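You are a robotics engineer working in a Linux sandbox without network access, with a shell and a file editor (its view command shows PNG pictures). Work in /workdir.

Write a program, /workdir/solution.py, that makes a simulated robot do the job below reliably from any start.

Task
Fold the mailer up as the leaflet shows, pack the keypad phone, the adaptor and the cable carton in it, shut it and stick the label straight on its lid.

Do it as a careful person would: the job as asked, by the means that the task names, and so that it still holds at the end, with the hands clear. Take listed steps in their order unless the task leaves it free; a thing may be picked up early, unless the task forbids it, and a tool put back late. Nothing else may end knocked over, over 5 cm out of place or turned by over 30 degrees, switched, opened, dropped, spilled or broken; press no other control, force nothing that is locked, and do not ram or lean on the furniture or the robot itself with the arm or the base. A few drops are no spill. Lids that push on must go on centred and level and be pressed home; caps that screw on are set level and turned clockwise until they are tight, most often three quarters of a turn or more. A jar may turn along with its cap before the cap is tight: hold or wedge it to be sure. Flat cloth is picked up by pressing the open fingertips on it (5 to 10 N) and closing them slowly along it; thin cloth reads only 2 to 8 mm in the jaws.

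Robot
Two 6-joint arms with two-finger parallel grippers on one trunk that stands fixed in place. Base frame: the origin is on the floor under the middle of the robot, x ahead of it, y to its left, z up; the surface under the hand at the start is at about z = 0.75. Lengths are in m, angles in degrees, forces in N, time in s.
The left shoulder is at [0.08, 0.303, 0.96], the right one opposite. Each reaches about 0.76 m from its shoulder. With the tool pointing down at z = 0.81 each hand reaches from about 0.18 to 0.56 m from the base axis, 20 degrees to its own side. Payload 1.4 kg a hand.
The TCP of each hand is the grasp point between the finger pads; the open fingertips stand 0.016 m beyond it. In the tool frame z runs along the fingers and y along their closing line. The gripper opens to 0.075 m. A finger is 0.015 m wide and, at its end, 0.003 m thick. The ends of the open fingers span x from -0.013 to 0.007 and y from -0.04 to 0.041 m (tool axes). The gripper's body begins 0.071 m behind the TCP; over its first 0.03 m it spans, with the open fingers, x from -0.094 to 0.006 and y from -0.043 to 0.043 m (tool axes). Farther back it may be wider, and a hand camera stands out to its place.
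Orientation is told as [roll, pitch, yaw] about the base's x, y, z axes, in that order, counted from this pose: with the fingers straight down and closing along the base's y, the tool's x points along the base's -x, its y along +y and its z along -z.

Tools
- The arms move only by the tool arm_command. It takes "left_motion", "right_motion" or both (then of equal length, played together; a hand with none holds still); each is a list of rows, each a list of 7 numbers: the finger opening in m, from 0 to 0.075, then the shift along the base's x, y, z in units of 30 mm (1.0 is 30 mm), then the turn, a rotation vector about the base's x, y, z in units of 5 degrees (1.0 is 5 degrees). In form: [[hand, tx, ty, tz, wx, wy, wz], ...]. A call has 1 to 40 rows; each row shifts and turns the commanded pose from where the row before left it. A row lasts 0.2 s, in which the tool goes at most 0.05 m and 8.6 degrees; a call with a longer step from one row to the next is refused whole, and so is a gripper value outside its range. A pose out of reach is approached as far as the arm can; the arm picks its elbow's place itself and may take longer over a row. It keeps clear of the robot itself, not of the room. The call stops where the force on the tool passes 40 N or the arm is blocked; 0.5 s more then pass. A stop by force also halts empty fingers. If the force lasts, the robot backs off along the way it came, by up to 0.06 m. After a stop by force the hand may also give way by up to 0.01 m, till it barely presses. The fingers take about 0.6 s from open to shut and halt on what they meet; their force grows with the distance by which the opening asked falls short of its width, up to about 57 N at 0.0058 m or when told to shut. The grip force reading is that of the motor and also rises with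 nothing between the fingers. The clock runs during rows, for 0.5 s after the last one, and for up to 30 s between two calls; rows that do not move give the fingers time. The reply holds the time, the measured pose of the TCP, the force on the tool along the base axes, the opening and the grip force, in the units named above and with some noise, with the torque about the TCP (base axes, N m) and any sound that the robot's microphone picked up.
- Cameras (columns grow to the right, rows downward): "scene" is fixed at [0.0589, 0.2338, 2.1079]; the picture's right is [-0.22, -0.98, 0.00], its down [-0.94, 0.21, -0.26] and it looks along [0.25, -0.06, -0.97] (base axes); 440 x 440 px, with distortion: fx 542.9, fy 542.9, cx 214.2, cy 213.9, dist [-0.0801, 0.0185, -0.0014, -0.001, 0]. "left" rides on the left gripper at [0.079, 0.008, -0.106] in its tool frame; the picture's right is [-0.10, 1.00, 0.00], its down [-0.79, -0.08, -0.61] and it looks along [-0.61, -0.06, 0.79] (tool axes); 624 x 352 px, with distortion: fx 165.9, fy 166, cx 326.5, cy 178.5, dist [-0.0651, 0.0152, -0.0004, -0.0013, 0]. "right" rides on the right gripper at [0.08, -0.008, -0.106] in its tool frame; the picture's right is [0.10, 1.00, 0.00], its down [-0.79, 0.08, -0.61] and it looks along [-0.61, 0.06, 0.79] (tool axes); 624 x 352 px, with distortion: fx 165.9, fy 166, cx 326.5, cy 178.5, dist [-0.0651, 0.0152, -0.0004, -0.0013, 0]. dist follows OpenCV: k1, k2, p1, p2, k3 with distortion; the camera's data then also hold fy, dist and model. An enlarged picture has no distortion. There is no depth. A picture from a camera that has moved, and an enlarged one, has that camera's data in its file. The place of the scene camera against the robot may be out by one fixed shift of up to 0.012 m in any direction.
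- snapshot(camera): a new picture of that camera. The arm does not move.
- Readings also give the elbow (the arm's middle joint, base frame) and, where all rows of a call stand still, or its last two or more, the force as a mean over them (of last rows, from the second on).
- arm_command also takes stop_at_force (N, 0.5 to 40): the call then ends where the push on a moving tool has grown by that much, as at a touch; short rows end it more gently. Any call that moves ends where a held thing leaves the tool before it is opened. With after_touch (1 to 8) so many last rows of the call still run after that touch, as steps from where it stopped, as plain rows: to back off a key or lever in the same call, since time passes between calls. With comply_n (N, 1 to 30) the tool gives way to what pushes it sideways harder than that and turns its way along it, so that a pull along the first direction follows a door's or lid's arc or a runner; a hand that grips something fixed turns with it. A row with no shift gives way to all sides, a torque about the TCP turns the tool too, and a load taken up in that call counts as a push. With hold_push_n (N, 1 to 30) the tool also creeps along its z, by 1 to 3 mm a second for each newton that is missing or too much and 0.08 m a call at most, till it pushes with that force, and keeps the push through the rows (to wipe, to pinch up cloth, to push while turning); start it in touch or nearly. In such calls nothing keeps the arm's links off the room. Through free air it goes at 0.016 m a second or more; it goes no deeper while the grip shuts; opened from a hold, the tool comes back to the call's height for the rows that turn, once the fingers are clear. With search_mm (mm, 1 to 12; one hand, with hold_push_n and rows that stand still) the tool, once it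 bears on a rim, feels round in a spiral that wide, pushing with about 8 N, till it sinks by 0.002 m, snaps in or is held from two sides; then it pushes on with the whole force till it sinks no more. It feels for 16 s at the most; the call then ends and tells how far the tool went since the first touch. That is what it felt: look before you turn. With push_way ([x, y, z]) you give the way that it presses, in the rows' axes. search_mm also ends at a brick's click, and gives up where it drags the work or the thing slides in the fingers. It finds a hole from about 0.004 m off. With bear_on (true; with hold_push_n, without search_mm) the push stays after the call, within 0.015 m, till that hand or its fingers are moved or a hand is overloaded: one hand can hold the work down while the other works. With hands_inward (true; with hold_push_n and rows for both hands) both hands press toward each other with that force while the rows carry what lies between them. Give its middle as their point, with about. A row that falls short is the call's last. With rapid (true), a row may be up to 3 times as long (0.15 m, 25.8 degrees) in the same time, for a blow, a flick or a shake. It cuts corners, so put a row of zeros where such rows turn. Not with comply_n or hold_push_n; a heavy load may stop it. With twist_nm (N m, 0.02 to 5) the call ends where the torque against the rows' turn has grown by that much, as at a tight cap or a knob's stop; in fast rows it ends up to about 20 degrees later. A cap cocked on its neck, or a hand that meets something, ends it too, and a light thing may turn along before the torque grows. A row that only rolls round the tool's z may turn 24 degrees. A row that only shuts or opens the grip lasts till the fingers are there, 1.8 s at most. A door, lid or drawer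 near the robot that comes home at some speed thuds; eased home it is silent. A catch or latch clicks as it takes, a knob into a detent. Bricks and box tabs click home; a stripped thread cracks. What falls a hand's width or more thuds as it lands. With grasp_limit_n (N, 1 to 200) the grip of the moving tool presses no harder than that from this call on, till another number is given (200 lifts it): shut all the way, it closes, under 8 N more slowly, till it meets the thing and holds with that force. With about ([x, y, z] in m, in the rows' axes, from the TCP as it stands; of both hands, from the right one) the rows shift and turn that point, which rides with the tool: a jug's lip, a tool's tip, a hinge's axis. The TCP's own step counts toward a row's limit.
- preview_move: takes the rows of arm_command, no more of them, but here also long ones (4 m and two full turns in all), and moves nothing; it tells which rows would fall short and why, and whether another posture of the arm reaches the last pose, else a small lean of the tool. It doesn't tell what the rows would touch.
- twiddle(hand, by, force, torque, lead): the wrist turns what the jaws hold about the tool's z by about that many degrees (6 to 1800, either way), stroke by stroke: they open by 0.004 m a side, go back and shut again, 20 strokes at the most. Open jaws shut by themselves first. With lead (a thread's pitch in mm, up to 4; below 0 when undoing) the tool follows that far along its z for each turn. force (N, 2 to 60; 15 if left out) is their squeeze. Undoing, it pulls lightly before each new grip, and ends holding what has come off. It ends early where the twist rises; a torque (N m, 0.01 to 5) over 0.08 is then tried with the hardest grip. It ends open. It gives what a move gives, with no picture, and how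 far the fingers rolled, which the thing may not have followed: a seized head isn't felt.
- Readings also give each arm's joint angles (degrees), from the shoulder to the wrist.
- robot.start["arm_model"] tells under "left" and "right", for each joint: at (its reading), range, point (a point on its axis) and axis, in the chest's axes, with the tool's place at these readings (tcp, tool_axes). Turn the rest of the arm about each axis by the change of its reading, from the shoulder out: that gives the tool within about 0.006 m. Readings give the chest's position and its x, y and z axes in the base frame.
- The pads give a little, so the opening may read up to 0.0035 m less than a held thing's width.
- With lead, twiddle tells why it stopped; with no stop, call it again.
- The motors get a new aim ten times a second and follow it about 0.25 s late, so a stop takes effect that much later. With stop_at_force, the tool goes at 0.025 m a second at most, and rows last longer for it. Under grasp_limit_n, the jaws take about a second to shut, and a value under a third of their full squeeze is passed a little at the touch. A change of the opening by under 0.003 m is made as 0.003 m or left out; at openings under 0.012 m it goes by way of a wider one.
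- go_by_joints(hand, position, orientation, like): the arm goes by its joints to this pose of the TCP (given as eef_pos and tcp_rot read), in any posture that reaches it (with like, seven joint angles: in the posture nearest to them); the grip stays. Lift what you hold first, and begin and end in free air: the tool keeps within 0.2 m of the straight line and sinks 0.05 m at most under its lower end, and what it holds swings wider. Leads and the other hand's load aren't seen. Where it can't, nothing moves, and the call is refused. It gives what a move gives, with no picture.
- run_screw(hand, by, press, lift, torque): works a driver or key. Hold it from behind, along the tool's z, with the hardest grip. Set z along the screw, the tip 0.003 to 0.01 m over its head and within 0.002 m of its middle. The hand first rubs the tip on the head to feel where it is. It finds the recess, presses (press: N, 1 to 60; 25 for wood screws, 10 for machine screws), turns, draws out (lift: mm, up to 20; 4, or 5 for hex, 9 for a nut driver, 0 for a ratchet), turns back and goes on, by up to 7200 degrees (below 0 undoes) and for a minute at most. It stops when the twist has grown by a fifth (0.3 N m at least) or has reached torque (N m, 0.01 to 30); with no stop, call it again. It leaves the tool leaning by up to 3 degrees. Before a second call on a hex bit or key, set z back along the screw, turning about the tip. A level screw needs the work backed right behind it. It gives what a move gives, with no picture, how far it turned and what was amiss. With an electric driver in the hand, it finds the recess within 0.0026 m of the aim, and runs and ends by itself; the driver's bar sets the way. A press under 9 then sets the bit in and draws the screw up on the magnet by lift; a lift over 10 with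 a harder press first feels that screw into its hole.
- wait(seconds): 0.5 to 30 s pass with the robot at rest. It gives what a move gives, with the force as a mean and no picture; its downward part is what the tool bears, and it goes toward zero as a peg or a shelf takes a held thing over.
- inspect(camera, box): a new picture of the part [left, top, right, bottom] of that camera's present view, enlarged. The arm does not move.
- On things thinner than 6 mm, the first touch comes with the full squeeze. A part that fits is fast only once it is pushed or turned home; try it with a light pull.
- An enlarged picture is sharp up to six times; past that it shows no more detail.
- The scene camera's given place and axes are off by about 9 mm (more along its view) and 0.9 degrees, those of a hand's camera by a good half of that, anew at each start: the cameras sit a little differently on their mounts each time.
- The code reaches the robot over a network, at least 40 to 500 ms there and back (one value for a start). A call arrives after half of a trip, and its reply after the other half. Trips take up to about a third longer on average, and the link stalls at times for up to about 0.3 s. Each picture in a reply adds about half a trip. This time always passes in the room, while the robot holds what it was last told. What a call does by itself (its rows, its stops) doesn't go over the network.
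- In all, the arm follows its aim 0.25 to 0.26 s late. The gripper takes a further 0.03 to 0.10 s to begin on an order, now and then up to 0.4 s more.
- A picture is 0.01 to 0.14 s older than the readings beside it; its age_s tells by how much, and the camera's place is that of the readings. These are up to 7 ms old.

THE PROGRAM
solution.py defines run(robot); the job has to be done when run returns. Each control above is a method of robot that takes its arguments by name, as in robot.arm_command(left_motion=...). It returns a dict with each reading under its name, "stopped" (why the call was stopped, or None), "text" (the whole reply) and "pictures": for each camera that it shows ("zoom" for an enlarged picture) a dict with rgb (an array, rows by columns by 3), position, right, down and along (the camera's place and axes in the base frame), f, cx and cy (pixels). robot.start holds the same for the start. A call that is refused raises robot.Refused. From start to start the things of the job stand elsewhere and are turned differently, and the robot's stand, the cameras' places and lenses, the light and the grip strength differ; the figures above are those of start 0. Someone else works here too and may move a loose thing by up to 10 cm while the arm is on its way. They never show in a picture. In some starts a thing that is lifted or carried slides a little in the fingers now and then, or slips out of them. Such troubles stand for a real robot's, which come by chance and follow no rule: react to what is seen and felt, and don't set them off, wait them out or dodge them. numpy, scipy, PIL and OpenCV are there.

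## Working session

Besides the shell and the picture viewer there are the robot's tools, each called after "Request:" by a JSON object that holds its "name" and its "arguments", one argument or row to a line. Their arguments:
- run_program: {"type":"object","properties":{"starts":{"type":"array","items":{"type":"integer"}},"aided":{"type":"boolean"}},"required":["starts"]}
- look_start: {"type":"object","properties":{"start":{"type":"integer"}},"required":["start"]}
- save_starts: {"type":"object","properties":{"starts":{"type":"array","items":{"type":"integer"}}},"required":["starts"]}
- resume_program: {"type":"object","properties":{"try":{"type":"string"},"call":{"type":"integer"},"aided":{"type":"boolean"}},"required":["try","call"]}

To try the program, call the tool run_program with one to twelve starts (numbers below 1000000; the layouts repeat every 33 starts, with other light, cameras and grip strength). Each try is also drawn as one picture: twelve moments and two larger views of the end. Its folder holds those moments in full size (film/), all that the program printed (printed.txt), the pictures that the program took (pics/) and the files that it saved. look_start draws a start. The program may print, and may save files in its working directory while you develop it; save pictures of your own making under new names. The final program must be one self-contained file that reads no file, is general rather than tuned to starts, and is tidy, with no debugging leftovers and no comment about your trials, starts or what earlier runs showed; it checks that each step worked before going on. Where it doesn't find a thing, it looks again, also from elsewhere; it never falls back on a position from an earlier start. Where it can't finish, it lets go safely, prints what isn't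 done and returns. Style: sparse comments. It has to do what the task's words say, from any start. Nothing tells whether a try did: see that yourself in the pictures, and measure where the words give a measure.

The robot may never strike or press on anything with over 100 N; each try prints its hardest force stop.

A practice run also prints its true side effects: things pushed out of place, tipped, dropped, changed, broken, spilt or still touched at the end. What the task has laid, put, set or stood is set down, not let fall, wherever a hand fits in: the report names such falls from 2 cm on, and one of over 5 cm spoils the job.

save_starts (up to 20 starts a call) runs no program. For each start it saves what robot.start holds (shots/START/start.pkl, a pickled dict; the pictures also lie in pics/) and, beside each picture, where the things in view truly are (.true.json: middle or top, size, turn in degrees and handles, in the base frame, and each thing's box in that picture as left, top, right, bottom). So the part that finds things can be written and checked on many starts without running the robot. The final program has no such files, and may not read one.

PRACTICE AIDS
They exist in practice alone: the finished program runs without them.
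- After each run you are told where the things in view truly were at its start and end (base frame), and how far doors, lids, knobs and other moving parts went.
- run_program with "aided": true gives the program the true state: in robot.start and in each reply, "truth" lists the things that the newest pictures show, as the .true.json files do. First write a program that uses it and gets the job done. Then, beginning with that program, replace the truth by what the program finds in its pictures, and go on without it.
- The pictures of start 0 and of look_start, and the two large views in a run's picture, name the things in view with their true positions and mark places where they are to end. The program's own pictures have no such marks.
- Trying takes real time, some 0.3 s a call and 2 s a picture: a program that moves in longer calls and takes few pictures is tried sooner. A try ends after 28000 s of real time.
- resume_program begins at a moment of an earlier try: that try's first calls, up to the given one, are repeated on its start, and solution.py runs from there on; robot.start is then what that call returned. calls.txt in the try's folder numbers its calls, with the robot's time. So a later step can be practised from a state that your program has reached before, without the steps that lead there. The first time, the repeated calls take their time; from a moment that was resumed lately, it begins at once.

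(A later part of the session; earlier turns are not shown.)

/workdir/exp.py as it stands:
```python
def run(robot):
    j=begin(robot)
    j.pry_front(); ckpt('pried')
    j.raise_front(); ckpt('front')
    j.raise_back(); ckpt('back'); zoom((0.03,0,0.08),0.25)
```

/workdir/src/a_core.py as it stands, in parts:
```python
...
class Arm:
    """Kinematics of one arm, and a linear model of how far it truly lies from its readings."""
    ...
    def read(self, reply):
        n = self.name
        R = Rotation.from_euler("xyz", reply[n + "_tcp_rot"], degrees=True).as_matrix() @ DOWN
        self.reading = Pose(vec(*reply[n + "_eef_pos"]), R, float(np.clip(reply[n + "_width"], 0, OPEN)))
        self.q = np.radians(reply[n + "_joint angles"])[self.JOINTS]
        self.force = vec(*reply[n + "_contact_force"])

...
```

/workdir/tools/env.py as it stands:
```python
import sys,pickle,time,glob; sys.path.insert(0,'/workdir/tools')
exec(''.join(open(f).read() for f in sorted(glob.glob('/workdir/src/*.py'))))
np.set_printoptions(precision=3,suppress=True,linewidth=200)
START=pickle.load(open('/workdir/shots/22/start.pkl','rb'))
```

Request:
{"name": "resume_program", "arguments": {
  "try": "024_start22",
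  "call": 63,
  "aided": true
}}

```text
start 22: the program ran to its end; ended at 194 s after 40 calls; force stops 2, the hardest at 41 N; side effects: mp box right inner is still touched; picture: runs/035_start22/film.png
truly, at the start (base frame, m): mailer middle [0.383, -0.005, 0.751], turned -96.0 degrees; keypad phone middle [0.407, 0.303, 0.758], turned 165.0 degrees; mailer inside top [0.387, -0.005, 0.753], turned -96.0 degrees; adaptor middle [0.557, 0.204, 0.761], turned -84.0 degrees; cable carton middle [0.68, 0.129, 0.759], turned 166.0 degrees; label middle [0.544, -0.313, 0.825], turned -106.0 degrees; mailer right front ear middle [0.287, -0.111, 0.751], turned to -0.0 degrees (shut 90.0, open 0.0); mailer right outer wall middle [0.369, -0.132, 0.751], turned to -0.0 degrees (shut 90.0, open 0.0); mailer right wall top middle [0.365, -0.166, 0.751], turned to 0.0 degrees (shut 90.0, open 0.0); mailer front wall middle [0.299, 0.005, 0.751], turned to -0.0 degrees (shut 90.0, open 0.0); mailer right inner wall middle [0.361, -0.2, 0.751], turned to 0.0 degrees (shut 90.0, open 0.0); mailer right back ear middle [0.454, -0.13, 0.751], turned to 0.0 degrees (shut 90.0, open 0.0); mailer back wall middle [0.468, -0.014, 0.751], turned to -0.0 degrees (shut 90.0, open 0.0); mailer left front ear middle [0.313, 0.12, 0.751], turned to -0.0 degrees (shut 90.0, open 0.0); mailer left wall top middle [0.401, 0.157, 0.751], turned to 0.0 degrees (shut 90.0, open 0.0); mailer left inner wall middle [0.405, 0.191, 0.751], turned to 0.0 degrees (shut 90.0, open 0.0)
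truly, at the end (base frame, m): mailer middle [0.423, 0.0, 0.752], turned -99.0 degrees; keypad phone middle [0.407, 0.303, 0.758], turned 165.0 degrees; mailer inside top [0.427, 0.0, 0.753], turned -99.0 degrees; adaptor middle [0.557, 0.204, 0.761], turned -84.0 degrees; cable carton middle [0.68, 0.129, 0.759], turned 166.0 degrees; label middle [0.544, -0.313, 0.825], turned -106.0 degrees; mailer right inner wall middle [0.392, -0.194, 0.751], turned to 0.3 degrees (shut 90.0, open 0.0); mailer right wall top middle [0.397, -0.16, 0.752], turned to -0.3 degrees (shut 90.0, open 0.0); mailer right outer wall middle [0.403, -0.126, 0.752], turned to 0.0 degrees (shut 90.0, open 0.0); mailer right front ear middle [0.332, -0.103, 0.775], turned to 0.9 degrees (shut 90.0, open 0.0); mailer right back ear middle [0.488, -0.128, 0.752], turned to 1.3 degrees (shut 90.0, open 0.0); mailer left back ear middle [0.525, 0.102, 0.752], turned to 1.3 degrees (shut 90.0, open 0.0); mailer left inner wall middle [0.455, 0.194, 0.753], turned to 0.2 degrees (shut 90.0, open 0.0); mailer left wall top middle [0.449, 0.161, 0.752], turned to 0.6 degrees (shut 90.0, open 0.0); mailer left outer wall middle [0.444, 0.126, 0.752], turned to 0.3 degrees (shut 90.0, open 0.0); mailer right lid wing middle [0.574, -0.133, 0.752], turned to 1.3 degrees (shut 90.0, open 0.0)
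truly, parts that move: mailer right front ear turns from 90 (shut) to 0 (open) degrees: -0 at the start, -0 to 0.9 on the way, 0.9 at the end; mailer right outer wall turns from 90 (shut) to 0 (open) degrees: -0 at the start, -0 to 2.4 on the way, 0 at the end; mailer right wall top turns from 90 (shut) to 0 (open) degrees: 0 at the start, -0.3 to 2.3 on the way, -0.3 at the end; mailer front wall turns from 90 (shut) to 0 (open) degrees: -0 at the start, -0 to 70.5 on the way, 49.4 at the end; mailer right inner wall turns from 90 (shut) to 0 (open) degrees: 0 at the start, 0 to 1.3 on the way, 0.3 at the end; mailer right back ear turns from 90 (shut) to 0 (open) degrees: 0 at the start, 0 to 1.3 on the way, 1.3 at the end; mailer back wall turns from 90 (shut) to 0 (open) degrees: -0 at the start, -0.4 to 3.7 on the way, -0 at the end; mailer left front ear turns from 90 (shut) to 0 (open) degrees: -0 at the start, -0 to -0 on the way, 0 at the end
2 2] -0 fw=12
72 hold+2 L[4 60 76] F[-3 1 0] w0 m[13 -2 2] -0 fw=12
73 hold+3 L[-2 65 -1] F[-1 1 26] w0 m[13 -2 1] -0 fw=12
74 raise_fro+5 R[-92 -51 32] F[0 0 2] w75 m[13 -2 1] -0 fw=12
75 raise_fro+7 R[-87 -52 25] F[-10 -6 16] w75 m[13 -2 1] -0 fw=12
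76 raise_fro+8 R[-68 -49 45] F[-3 0 -3] w75 m[14 -2 1] -0 fw=27
77 raise_fro+9 R[-57 -51 58] F[-2 0 -4] w75 m[15 -3 1] 1 fw=42
== ckpt front call 77
78 raise_bac+2 R[-83 -56 24] F[-1 0 1] w16 m[19 -3 1] 3 fw=29
79 raise_bac+3 R[-69 -55 39] F[-3 -3 7] w3 m[19 -3 1] 3 fw=54
80 let_go+3 L[5 59 95] F[3 0 -1] w0 m[20 -3 2] 2 fw=54
81 raise_bac+6 L[181 103 21] F[-4 0 0] w0 m[21 -3 2] 2 t1 fw=54
82 raise_bac+7 R[-50 -46 47] F[0 1 2] w2 m[30 4 5] 1 t2 fw=70 row=2
83 raise_bac+8 R[-53 -61 70] F[3 3 -1] w3 m[24 -5 25] 2 t10 bw=2 fw=64 llwg=-5 l=4 row=2 rwt=2
84 raise_bac+9 L[190 92 1] F[-2 0 8] w0 m[24 -10 17] 1 t10 bw=4 fw=61 l=6
85 raise_bac+11 L[211 77 19] F[-4 4 10] w0 m[24 -11 17] -0 t10 bw=4 fw=62 l=6
86 raise_bac+12 R[-70 -39 45] F[-4 -4 6] w3 m[20 1 3] -5 t1 fw=62 lbe=2 llwg=2
  [87] >> right hand out of reach, approached as far as the arm can: row 1 (row 1: the arm can't take that pose from this posture; short by 0.0 m and 4.0 degrees)
87 raise_bac+13 R[-69 -39 45] F[0 0 0] w29 m[20 1 2] -5 fw=51
88 raise_bac+14 R[-104 -62 77] F[1 0 -2] w29 m[20 1 2] -5 fw=50
89 hold+2 R[-8 -62 63] F[-2 -2 0] w0 m[20 1 2] -5 fw=50
  [90] STOP stopped in row 10 (right hand): the force on the tool passed its limit
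90 hold+3 R[-4 -58 9] F[0 0 1] w0 m[21 2 2] -5 fw=49
91 raise_bac+17 L[140 76 46] F[-4 0 1] w0 m[20 2 1] -5 fw=49
  [92] >> left hand out of reach, approached as far as the arm can: row 7 (row 7: the arm can't take that pose from this posture; short by 0.039 m and 8.0 degrees)
92 raise_bac+17 L[114 74 123] F[-4 1 -2] w0 m[20 2 1] -5 fw=49
93 raise_bac+17 L[36 59 198] F[4 1 0] w0 m[20 2 1] -5 fw=49
94 raise_bac+17 L[103 67 73] F[-1 0 1] w0 m[20 2 1] -5 fw=49
95 let_go+3 R[-14 -67 88] F[0 1 -1] w0 m[20 2 2] -5 fw=49
96 hold+2 R[-10 -192 65] F[-3 0 0] w0 m[20 2 2] -5 
97 hold+3 R[-18 -198 -3] F[-5 0 37] w0 m[20 2 2] -5 
98 raise_bac+21 L[23 61 195] F[0 1 0] w0 m[20 2 2] -5 fw=49
  [99] STOP stopped in row 2 (right hand): the force on the tool passed its limit 
99 raise_bac+21 L[22 61 197] F[-1 0 -1] w0 m[20 2 2] -5 fw=49
100 raise_bac+21 L[-113 62 41] F[0 1 2] w0 m[20 2 2] -5 fw=49
101 raise_bac+21 L[106 63 168] F[-5 -1 0] w0 m[20 2 2] -5 
102 raise_bac+22 L[103 171 166] F[-5 -2 -1] w0 m[20 2 2] -5 
== ckpt back call 102
```

```bash
cd /workdir && head -12 runs/035_start22/printed.txt; python3 - <<'P'
exec(open('tools/env.py').read())
print(np.degrees(Arm('left',START).limits).round(0).tolist(), np.degrees(Arm('right',START).limits).round(0).tolist())
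print(Arm('left',START).points, Arm('left',START).tcp)
P
```

```text
64 pry_front+7 R[-82 -39 62] F[-2 -3 0] w75 m[10 -2 2] -0 
65 pry_front+8 R[-82 -39 10] F[-1 0 2] w75 m[10 -2 2] -0 
66 pry_front+10 R[-87 -41 -2] F[2 1 24] w75 m[10 -2 1] -0 
67 pry_front+11 R[-86 -41 -1] F[-1 0 25] w68 m[8 -2 1] -0 
68 pry_front+13 R[-75 -40 18] F[1 3 20] w65 m[8 -2 1] -0 fw=38
69 pry_front+14 R[-82 -40 24] F[-2 0 10] w74 m[13 -2 2] -0 fw=9
70 pry_front+15 R[-81 -40 57] F[4 3 -1] w75 m[13 -2 2] -0 fw=12
== ckpt pried call 70
71 raise_fro+3 R[-94 -50 59] F[1 1 0] w75 m[13 -2 2] -0 fw=12
72 hold+2 L[4 60 76] F[-3 1 0] w0 m[13 -2 2] -0 fw=12
73 hold+3 L[-2 65 -1] F[-1 1 26] w0 m[13 -2 1] -0 fw=12
74 raise_fro+5 R[-92 -51 32] F[0 0 2] w75 m[13 -2 1] -0 fw=12
[[-148.0, 173.0], [-88.0, 118.0], [2.0, 175.0], [-88.0, 88.0], [2.0, 178.0], [-118.0, 118.0]] [[-148.0, 173.0], [-88.0, 118.0], [2.0, 175.0], [-88.0, 88.0], [2.0, 178.0], [-118.0, 118.0]]
[[0.06  0.3   0.919]
 [0.078 0.291 0.96 ]
 [0.103 0.279 1.223]
 [0.329 0.173 1.262]
 [0.365 0.156 1.188]
 [0.33  0.173 1.152]] [0.287 0.173 1.021]
```

View /workdir/runs/035_start22/film.png

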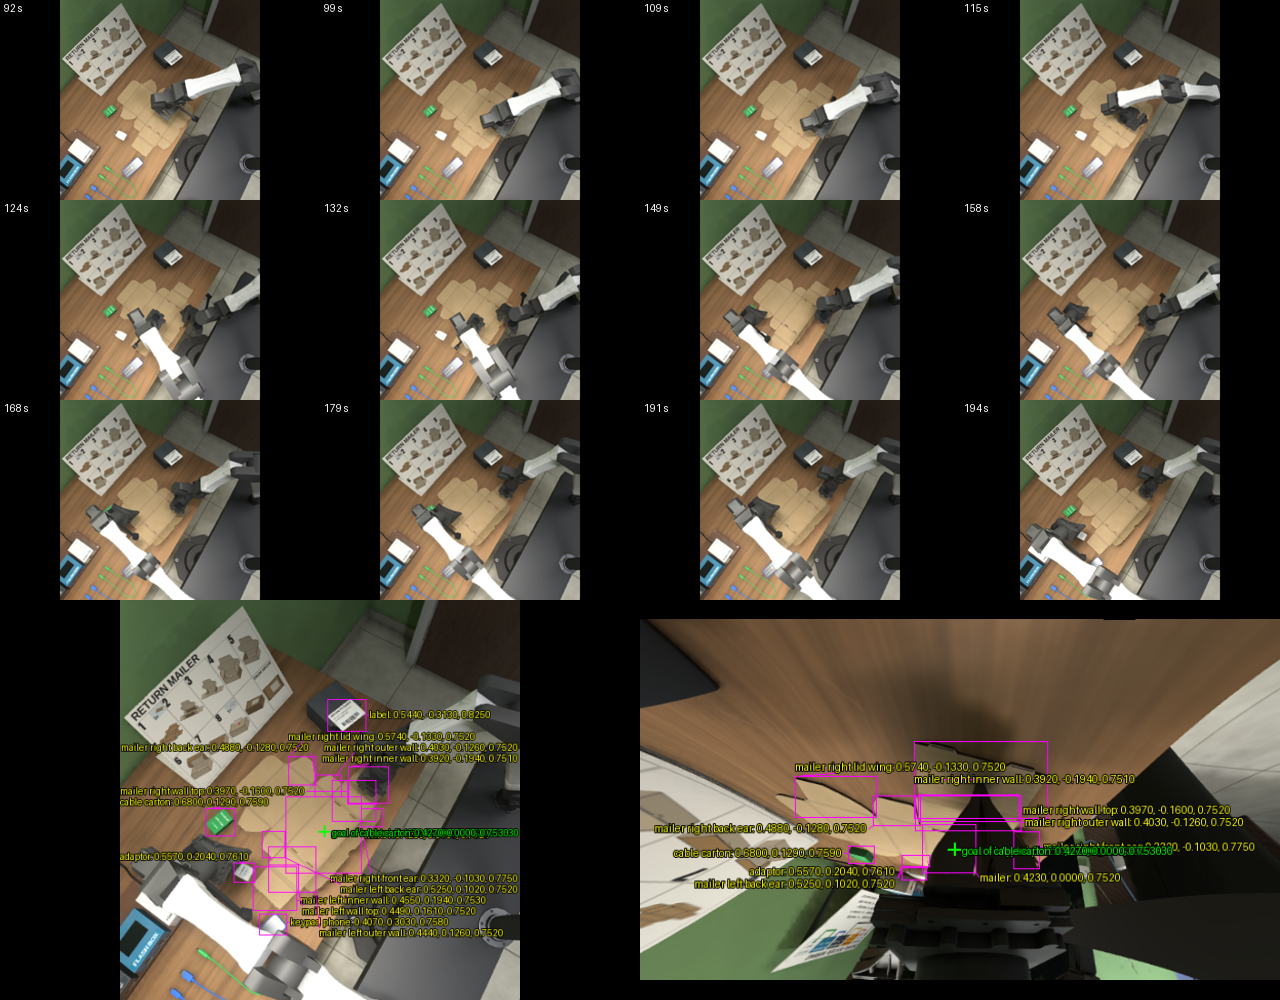

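```bash
cd /workdir; ls; wc -l src/*.py dev.py exp.py
```

```text
__pycache__
build.sh
dev.py
exp.py
lib.py
pics
runs
shots
solution.py
src
start0
tools
view
  271 src/a_core.py
  226 src/b_see.py
  124 src/c_eyes.py
   78 src/d_job.py
   91 src/e_fold.py
  111 dev.py
    5 exp.py
  906 total
```

```bash
cd /workdir; cat src/a_core.py
```

```text
"""Folds a roll-end mailer, packs three things in it, shuts it and labels it.

Lengths are in metres and angles in degrees. The mailer's frame has its origin on the bench under
the middle of the floor panel, u towards the lid, v to the left and z up.
"""
import copy

import cv2
import numpy as np
from scipy.ndimage import map_coordinates
from scipy.optimize import least_squares
from scipy.spatial.transform import Rotation

BENCH = 0.75
HANDS = ("left", "right")
SIDE = {"left": 1, "right": -1}
OTHER = {"left": "right", "right": "left"}
DOWN = np.diag([-1.0, 1.0, -1.0])
OPEN = 0.075
TIP = 0.016


class Trouble(Exception):
    """A step could not be finished."""


def vec(*a):
    return np.array(a, float)


def unit(a):
    return a / np.linalg.norm(a)


def cross(a, b):
    return vec(a[1] * b[2] - a[2] * b[1], a[2] * b[0] - a[0] * b[2], a[0] * b[1] - a[1] * b[0])


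def expm(w):
    return cv2.Rodrigues(np.asarray(w, float))[0]


def logm(R):
    return Rotation.from_matrix(R).as_rotvec()


def rx(a):
    return expm((np.radians(a), 0, 0))


def ry(a):
    return expm((0, np.radians(a), 0))


def rz(a):
    return expm((0, 0, np.radians(a)))


def sin(a):
    return np.sin(np.radians(a))


def cos(a):
    return np.cos(np.radians(a))


def wrap(a, period=360):
    return (a + period / 2) % period - period / 2


class Pose:
    """A place and orientation of the TCP, the finger opening, and the force and moment that the hand exerts."""

    def __init__(self, p, R, w, load=(0,) * 6):
        self.p, self.R, self.w, self.load = p, R, w, vec(*load)

    def point(self, x=0.0, y=0.0, z=TIP):
        return self.p + self.R @ vec(x, y, z)

    def shifted(self, d):
        return Pose(self.p + d, self.R, self.w, self.load)

    def opened(self, w):
        return Pose(self.p, self.R, w, self.load)

    def pushing(self, force, point=(0, 0, TIP)):
        return Pose(self.p, self.R, self.w, self.load + np.r_[force, cross(self.R @ vec(*point), force)])

    def towards(self, other, s):
        turn = expm(s * logm(other.R @ self.R.T))
        return Pose(self.p + s * (other.p - self.p), turn @ self.R, self.w + s * (other.w - self.w),
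                    self.load + s * (other.load - self.load))


class Frame:
    """A place and heading on the bench."""

    def __init__(self, x, y, yaw):
        self.o, self.yaw, self.R = vec(x, y, BENCH), yaw, rz(yaw)

    def out(self, p):
        return np.asarray(p, float) @ self.R.T + self.o

    def into(self, p):
        return (np.asarray(p, float) - self.o) @ self.R

    def pose(self, p, turn, w, point=(0, 0, TIP), push=(0, 0, 0)):
        """The pose, turned so from pointing down, that puts this point of the tool at p."""
        R = self.R @ turn @ DOWN
        return Pose(self.out(p) - R @ vec(*point), R, w).pushing(self.R @ push, point)


class Arm:
    """Kinematics of one arm, and a linear model of how far it truly lies from its readings."""

    JOINTS = [0, 1, 3, 4, 5, 6]
    # joint zeros, sag, shift and tilt of the mount, link lengths, then the camera's shift and turn
    MEAN = vec(*[0] * 6, 0.0005, 0.002, 0.007, 0.008, *[0] * 13)
    SPREAD = vec(*[0.012] * 3, *[0.04] * 3, 0.001, 0.002, 0.005, 0.01, *[0.004] * 3, 0.004, 0.004,
                 0.002, 0.002, *[0.004] * 3, *[0.006] * 3)
    STIFFNESS = vec(68, 68, 68, 11, 11, 10)
    FRICTION = np.radians([0.17, 0.72, 0.52, 0.42, 0.33, 0.33])
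    DROOP = np.radians([0, 0, -0.28, 0.12, 0, 0])
    REVERSAL = np.radians([0.1, 0.15, 0.15, 0.3, 0.3, 0.3])

    def __init__(self, name, start):
        model = start["arm_model"][name]
        chest = vec(*start["chest position"])
        self.name = name
        self.zero = np.radians(model["at"])[self.JOINTS]
        self.limits = np.radians(model["range"])[self.JOINTS]
        self.points = np.array(model["point"])[self.JOINTS] + chest
        self.axes = np.array([unit(vec(*model["axis"][j])) for j in self.JOINTS])
        self.tcp = vec(*model["tcp"]) + chest
        self.tool = Rotation.from_matrix(np.array(model["tool_axes"]).T).as_matrix()
        self.errors = self.MEAN.copy()
        self.read(start)
        self.restart(self.reading.w)

    def restart(self, w):
        """Takes the measured pose for the commanded one, as the robot does after a stop."""
        self.command, self.aim = self.reading.opened(w), self.actual.opened(w)
        self.wanted, self.sent, self.heading, self.trim = self.q, self.q, np.zeros(6), np.zeros(3)

    def read(self, reply):
        n = self.name
        R = Rotation.from_euler("xyz", reply[n + "_tcp_rot"], degrees=True).as_matrix() @ DOWN
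        self.reading = Pose(vec(*reply[n + "_eef_pos"]), R, float(np.clip(reply[n + "_width"], 0, OPEN)))
        self.q = np.radians(reply[n + "_joint angles"])[self.JOINTS]
        self.force = vec(*reply[n + "_contact_force"])

    def forward(self, q):
        R, t, axes, points = np.eye(3), np.zeros(3), [], []
        for axis, point, angle in zip(self.axes, self.points, q - self.zero):
            axes.append(R @ axis)
            points.append(R @ point + t)
            turn = expm(axis * angle)
            t = t + R @ (point - turn @ point)
            R = R @ turn
        p, axes, points = R @ self.tcp + t, np.array(axes), np.array(points)
        return p, R @ self.tool, np.vstack([np.cross(axes, p - points).T, axes.T]), points

    def inverse(self, pose, q):
        """Joint angles for a pose, and how far they miss it."""
        for _ in range(30):
            p, R, J, _ = self.forward(q)
            e = np.r_[pose.p - p, 0.2 * logm(pose.R @ R.T)]
            if np.linalg.norm(e) < 2e-4:
                break
            J[3:] *= 0.2
            step = J.T @ np.linalg.solve(J @ J.T + 1e-5 * np.eye(6), e)
            q = q + step / max(1.0, abs(step).max() / 0.4)
            q = np.clip(q, self.limits[:, 0] + 0.04, self.limits[:, 1] - 0.04)
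            q[2] = max(q[2], 0.6)
        return q, np.linalg.norm(e)

    def error_terms(self, q):
        """The TCP's shift and turn for one unit of each of the arm's own errors."""
        p, R, J, pts = self.forward(q)
        masses = [(pts[1:3].mean(0), 1.2, 1), (pts[2:4].mean(0), 1.0, 2), (pts[3], 0.8, 3),
                  (p + R @ vec(-0.04, 0, -0.1), 0.7, 5)]
        load = [sum(cross(c - pts[j], (0, 0, -9.8 * m)) @ J[3:, j] for c, m, last in masses if last >= j)
                for j in range(1, 5)]
        shifts = [np.r_[d, 0, 0, 0] for d in np.eye(3)]
        tilts = [np.r_[cross(a, p - pts[0]), a] for a in np.eye(3)[:2]]
        links = [np.r_[unit(pts[j + 1] - pts[j]), 0, 0, 0] for j in (1, 2)]
        return np.column_stack([J, J[:, 1:5] * load, *shifts, *tilts, *links])

    def corrected(self, pose, q, sign=1):
        e = sign * self.error_terms(q) @ self.errors[:-6]
        return Pose(pose.p + e[:3], expm(e[3:]) @ pose.R, pose.w)

    @property
    def actual(self):
        return self.corrected(self.reading, self.q)

    def reaches(self, *poses):
        q = self.q
        for pose in poses:
            q, miss = self.inverse(pose, q)
            if miss > 0.002:
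                return False
        return True

    def rows(self, way):
        """Command rows that lead the soft joints by their friction and by the push that is wanted."""
        q, rows = self.q, []
        for k, pose in enumerate(way):
            q, _ = self.inverse(pose, q)
            q, _ = self.inverse(self.corrected(pose, q, -1), q)
            wanted = q + self.forward(q)[2].T @ pose.load / self.STIFFNESS
            self.heading = np.clip(self.heading + (wanted - self.wanted) / self.REVERSAL, -1, 1)
            self.wanted, self.sent = wanted, wanted + self.FRICTION * self.heading + self.DROOP
            p, R = self.forward(self.sent)[:2]
            while True:
                shift, turn = p + self.trim - self.command.p, logm(R @ self.command.R.T)
                s = 1 / max(1.0, np.linalg.norm(shift) / 0.049, np.linalg.norm(turn) / np.radians(8.5))
                w = float(np.clip(pose.w, 0, OPEN))
                rows.append([w, *(s * shift / 0.03).tolist(), *(s * np.degrees(turn) / 5).tolist()])
                self.command = Pose(self.command.p + s * shift, expm(s * turn) @ self.command.R, w)
                if s == 1 or k < len(way) - 1:
                    break
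        self.aim = way[-1]
        return rows


class Rig:
    """Moves the two arms along paths that are given in true coordinates."""

    def __init__(self, robot):
        self.robot = robot
        self.arm = {h: Arm(h, robot.start) for h in HANDS}
        self.reply = robot.start

    def call(self, **arguments):
        self.reply = self.robot.arm_command(**arguments)
        for arm in self.arm.values():
            arm.read(self.reply)
        return self.reply["stopped"]

    def move(self, step=0.02, turn=6.0, rest=0, options=None, **paths):
        """Goes through the poses given for each hand; says whether it got to the end."""
        paths = {h: list(p) if isinstance(p, (list, tuple)) else [p] for h, p in paths.items()}
        ways = {h: [self.arm[h].aim] for h in paths}
        for k in range(max(map(len, paths.values()))):
            legs = {h: (ways[h][-1], p[min(k, len(p) - 1)]) for h, p in paths.items()}
            n = int(np.ceil(max(max(np.linalg.norm(b.p - a.p) / step, abs(b.w - a.w) / max(step, 0.006),
                                    np.degrees(np.linalg.norm(logm(b.R @ a.R.T))) / turn,
                                    np.linalg.norm(b.load - a.load) / 6, 1)
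                                for a, b in legs.values())))
            for h, (a, b) in legs.items():
                ways[h] += [a.towards(b, (i + 1) / n) for i in range(n)]
        rows = {h: self.arm[h].rows(way[1:] + way[-1:] * rest) for h, way in ways.items()}
        length = max(map(len, rows.values()))
        rows = {h: r + [[r[-1][0], 0, 0, 0, 0, 0, 0]] * (length - len(r)) for h, r in rows.items()}
        for i in range(0, length, 40):
            stopped = self.call(**{h + "_motion": r[i:i + 40] for h, r in rows.items()}, **options or {})
            short = [h for h in paths if stopped or f"{h} hand out of reach" in self.reply["text"]]
            for h in paths if short and i + 40 < length else short:
                self.arm[h].restart(rows[h][i:i + 40][-1][0])
            if short:
                return False
        return True

    def settle(self, *hands):
        """Corrects the paths that follow by what these hands, in free air, fall short of their aims."""
        for arm in (self.arm[h] for h in hands):
            arm.trim = arm.trim + 0.8 * np.clip(arm.aim.p - arm.actual.p, -0.008, 0.008)

    def nudge(self, hand, shift, step=0.01):
        return self.move(step, **{hand: self.arm[hand].aim.shifted(vec(*shift))})
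```

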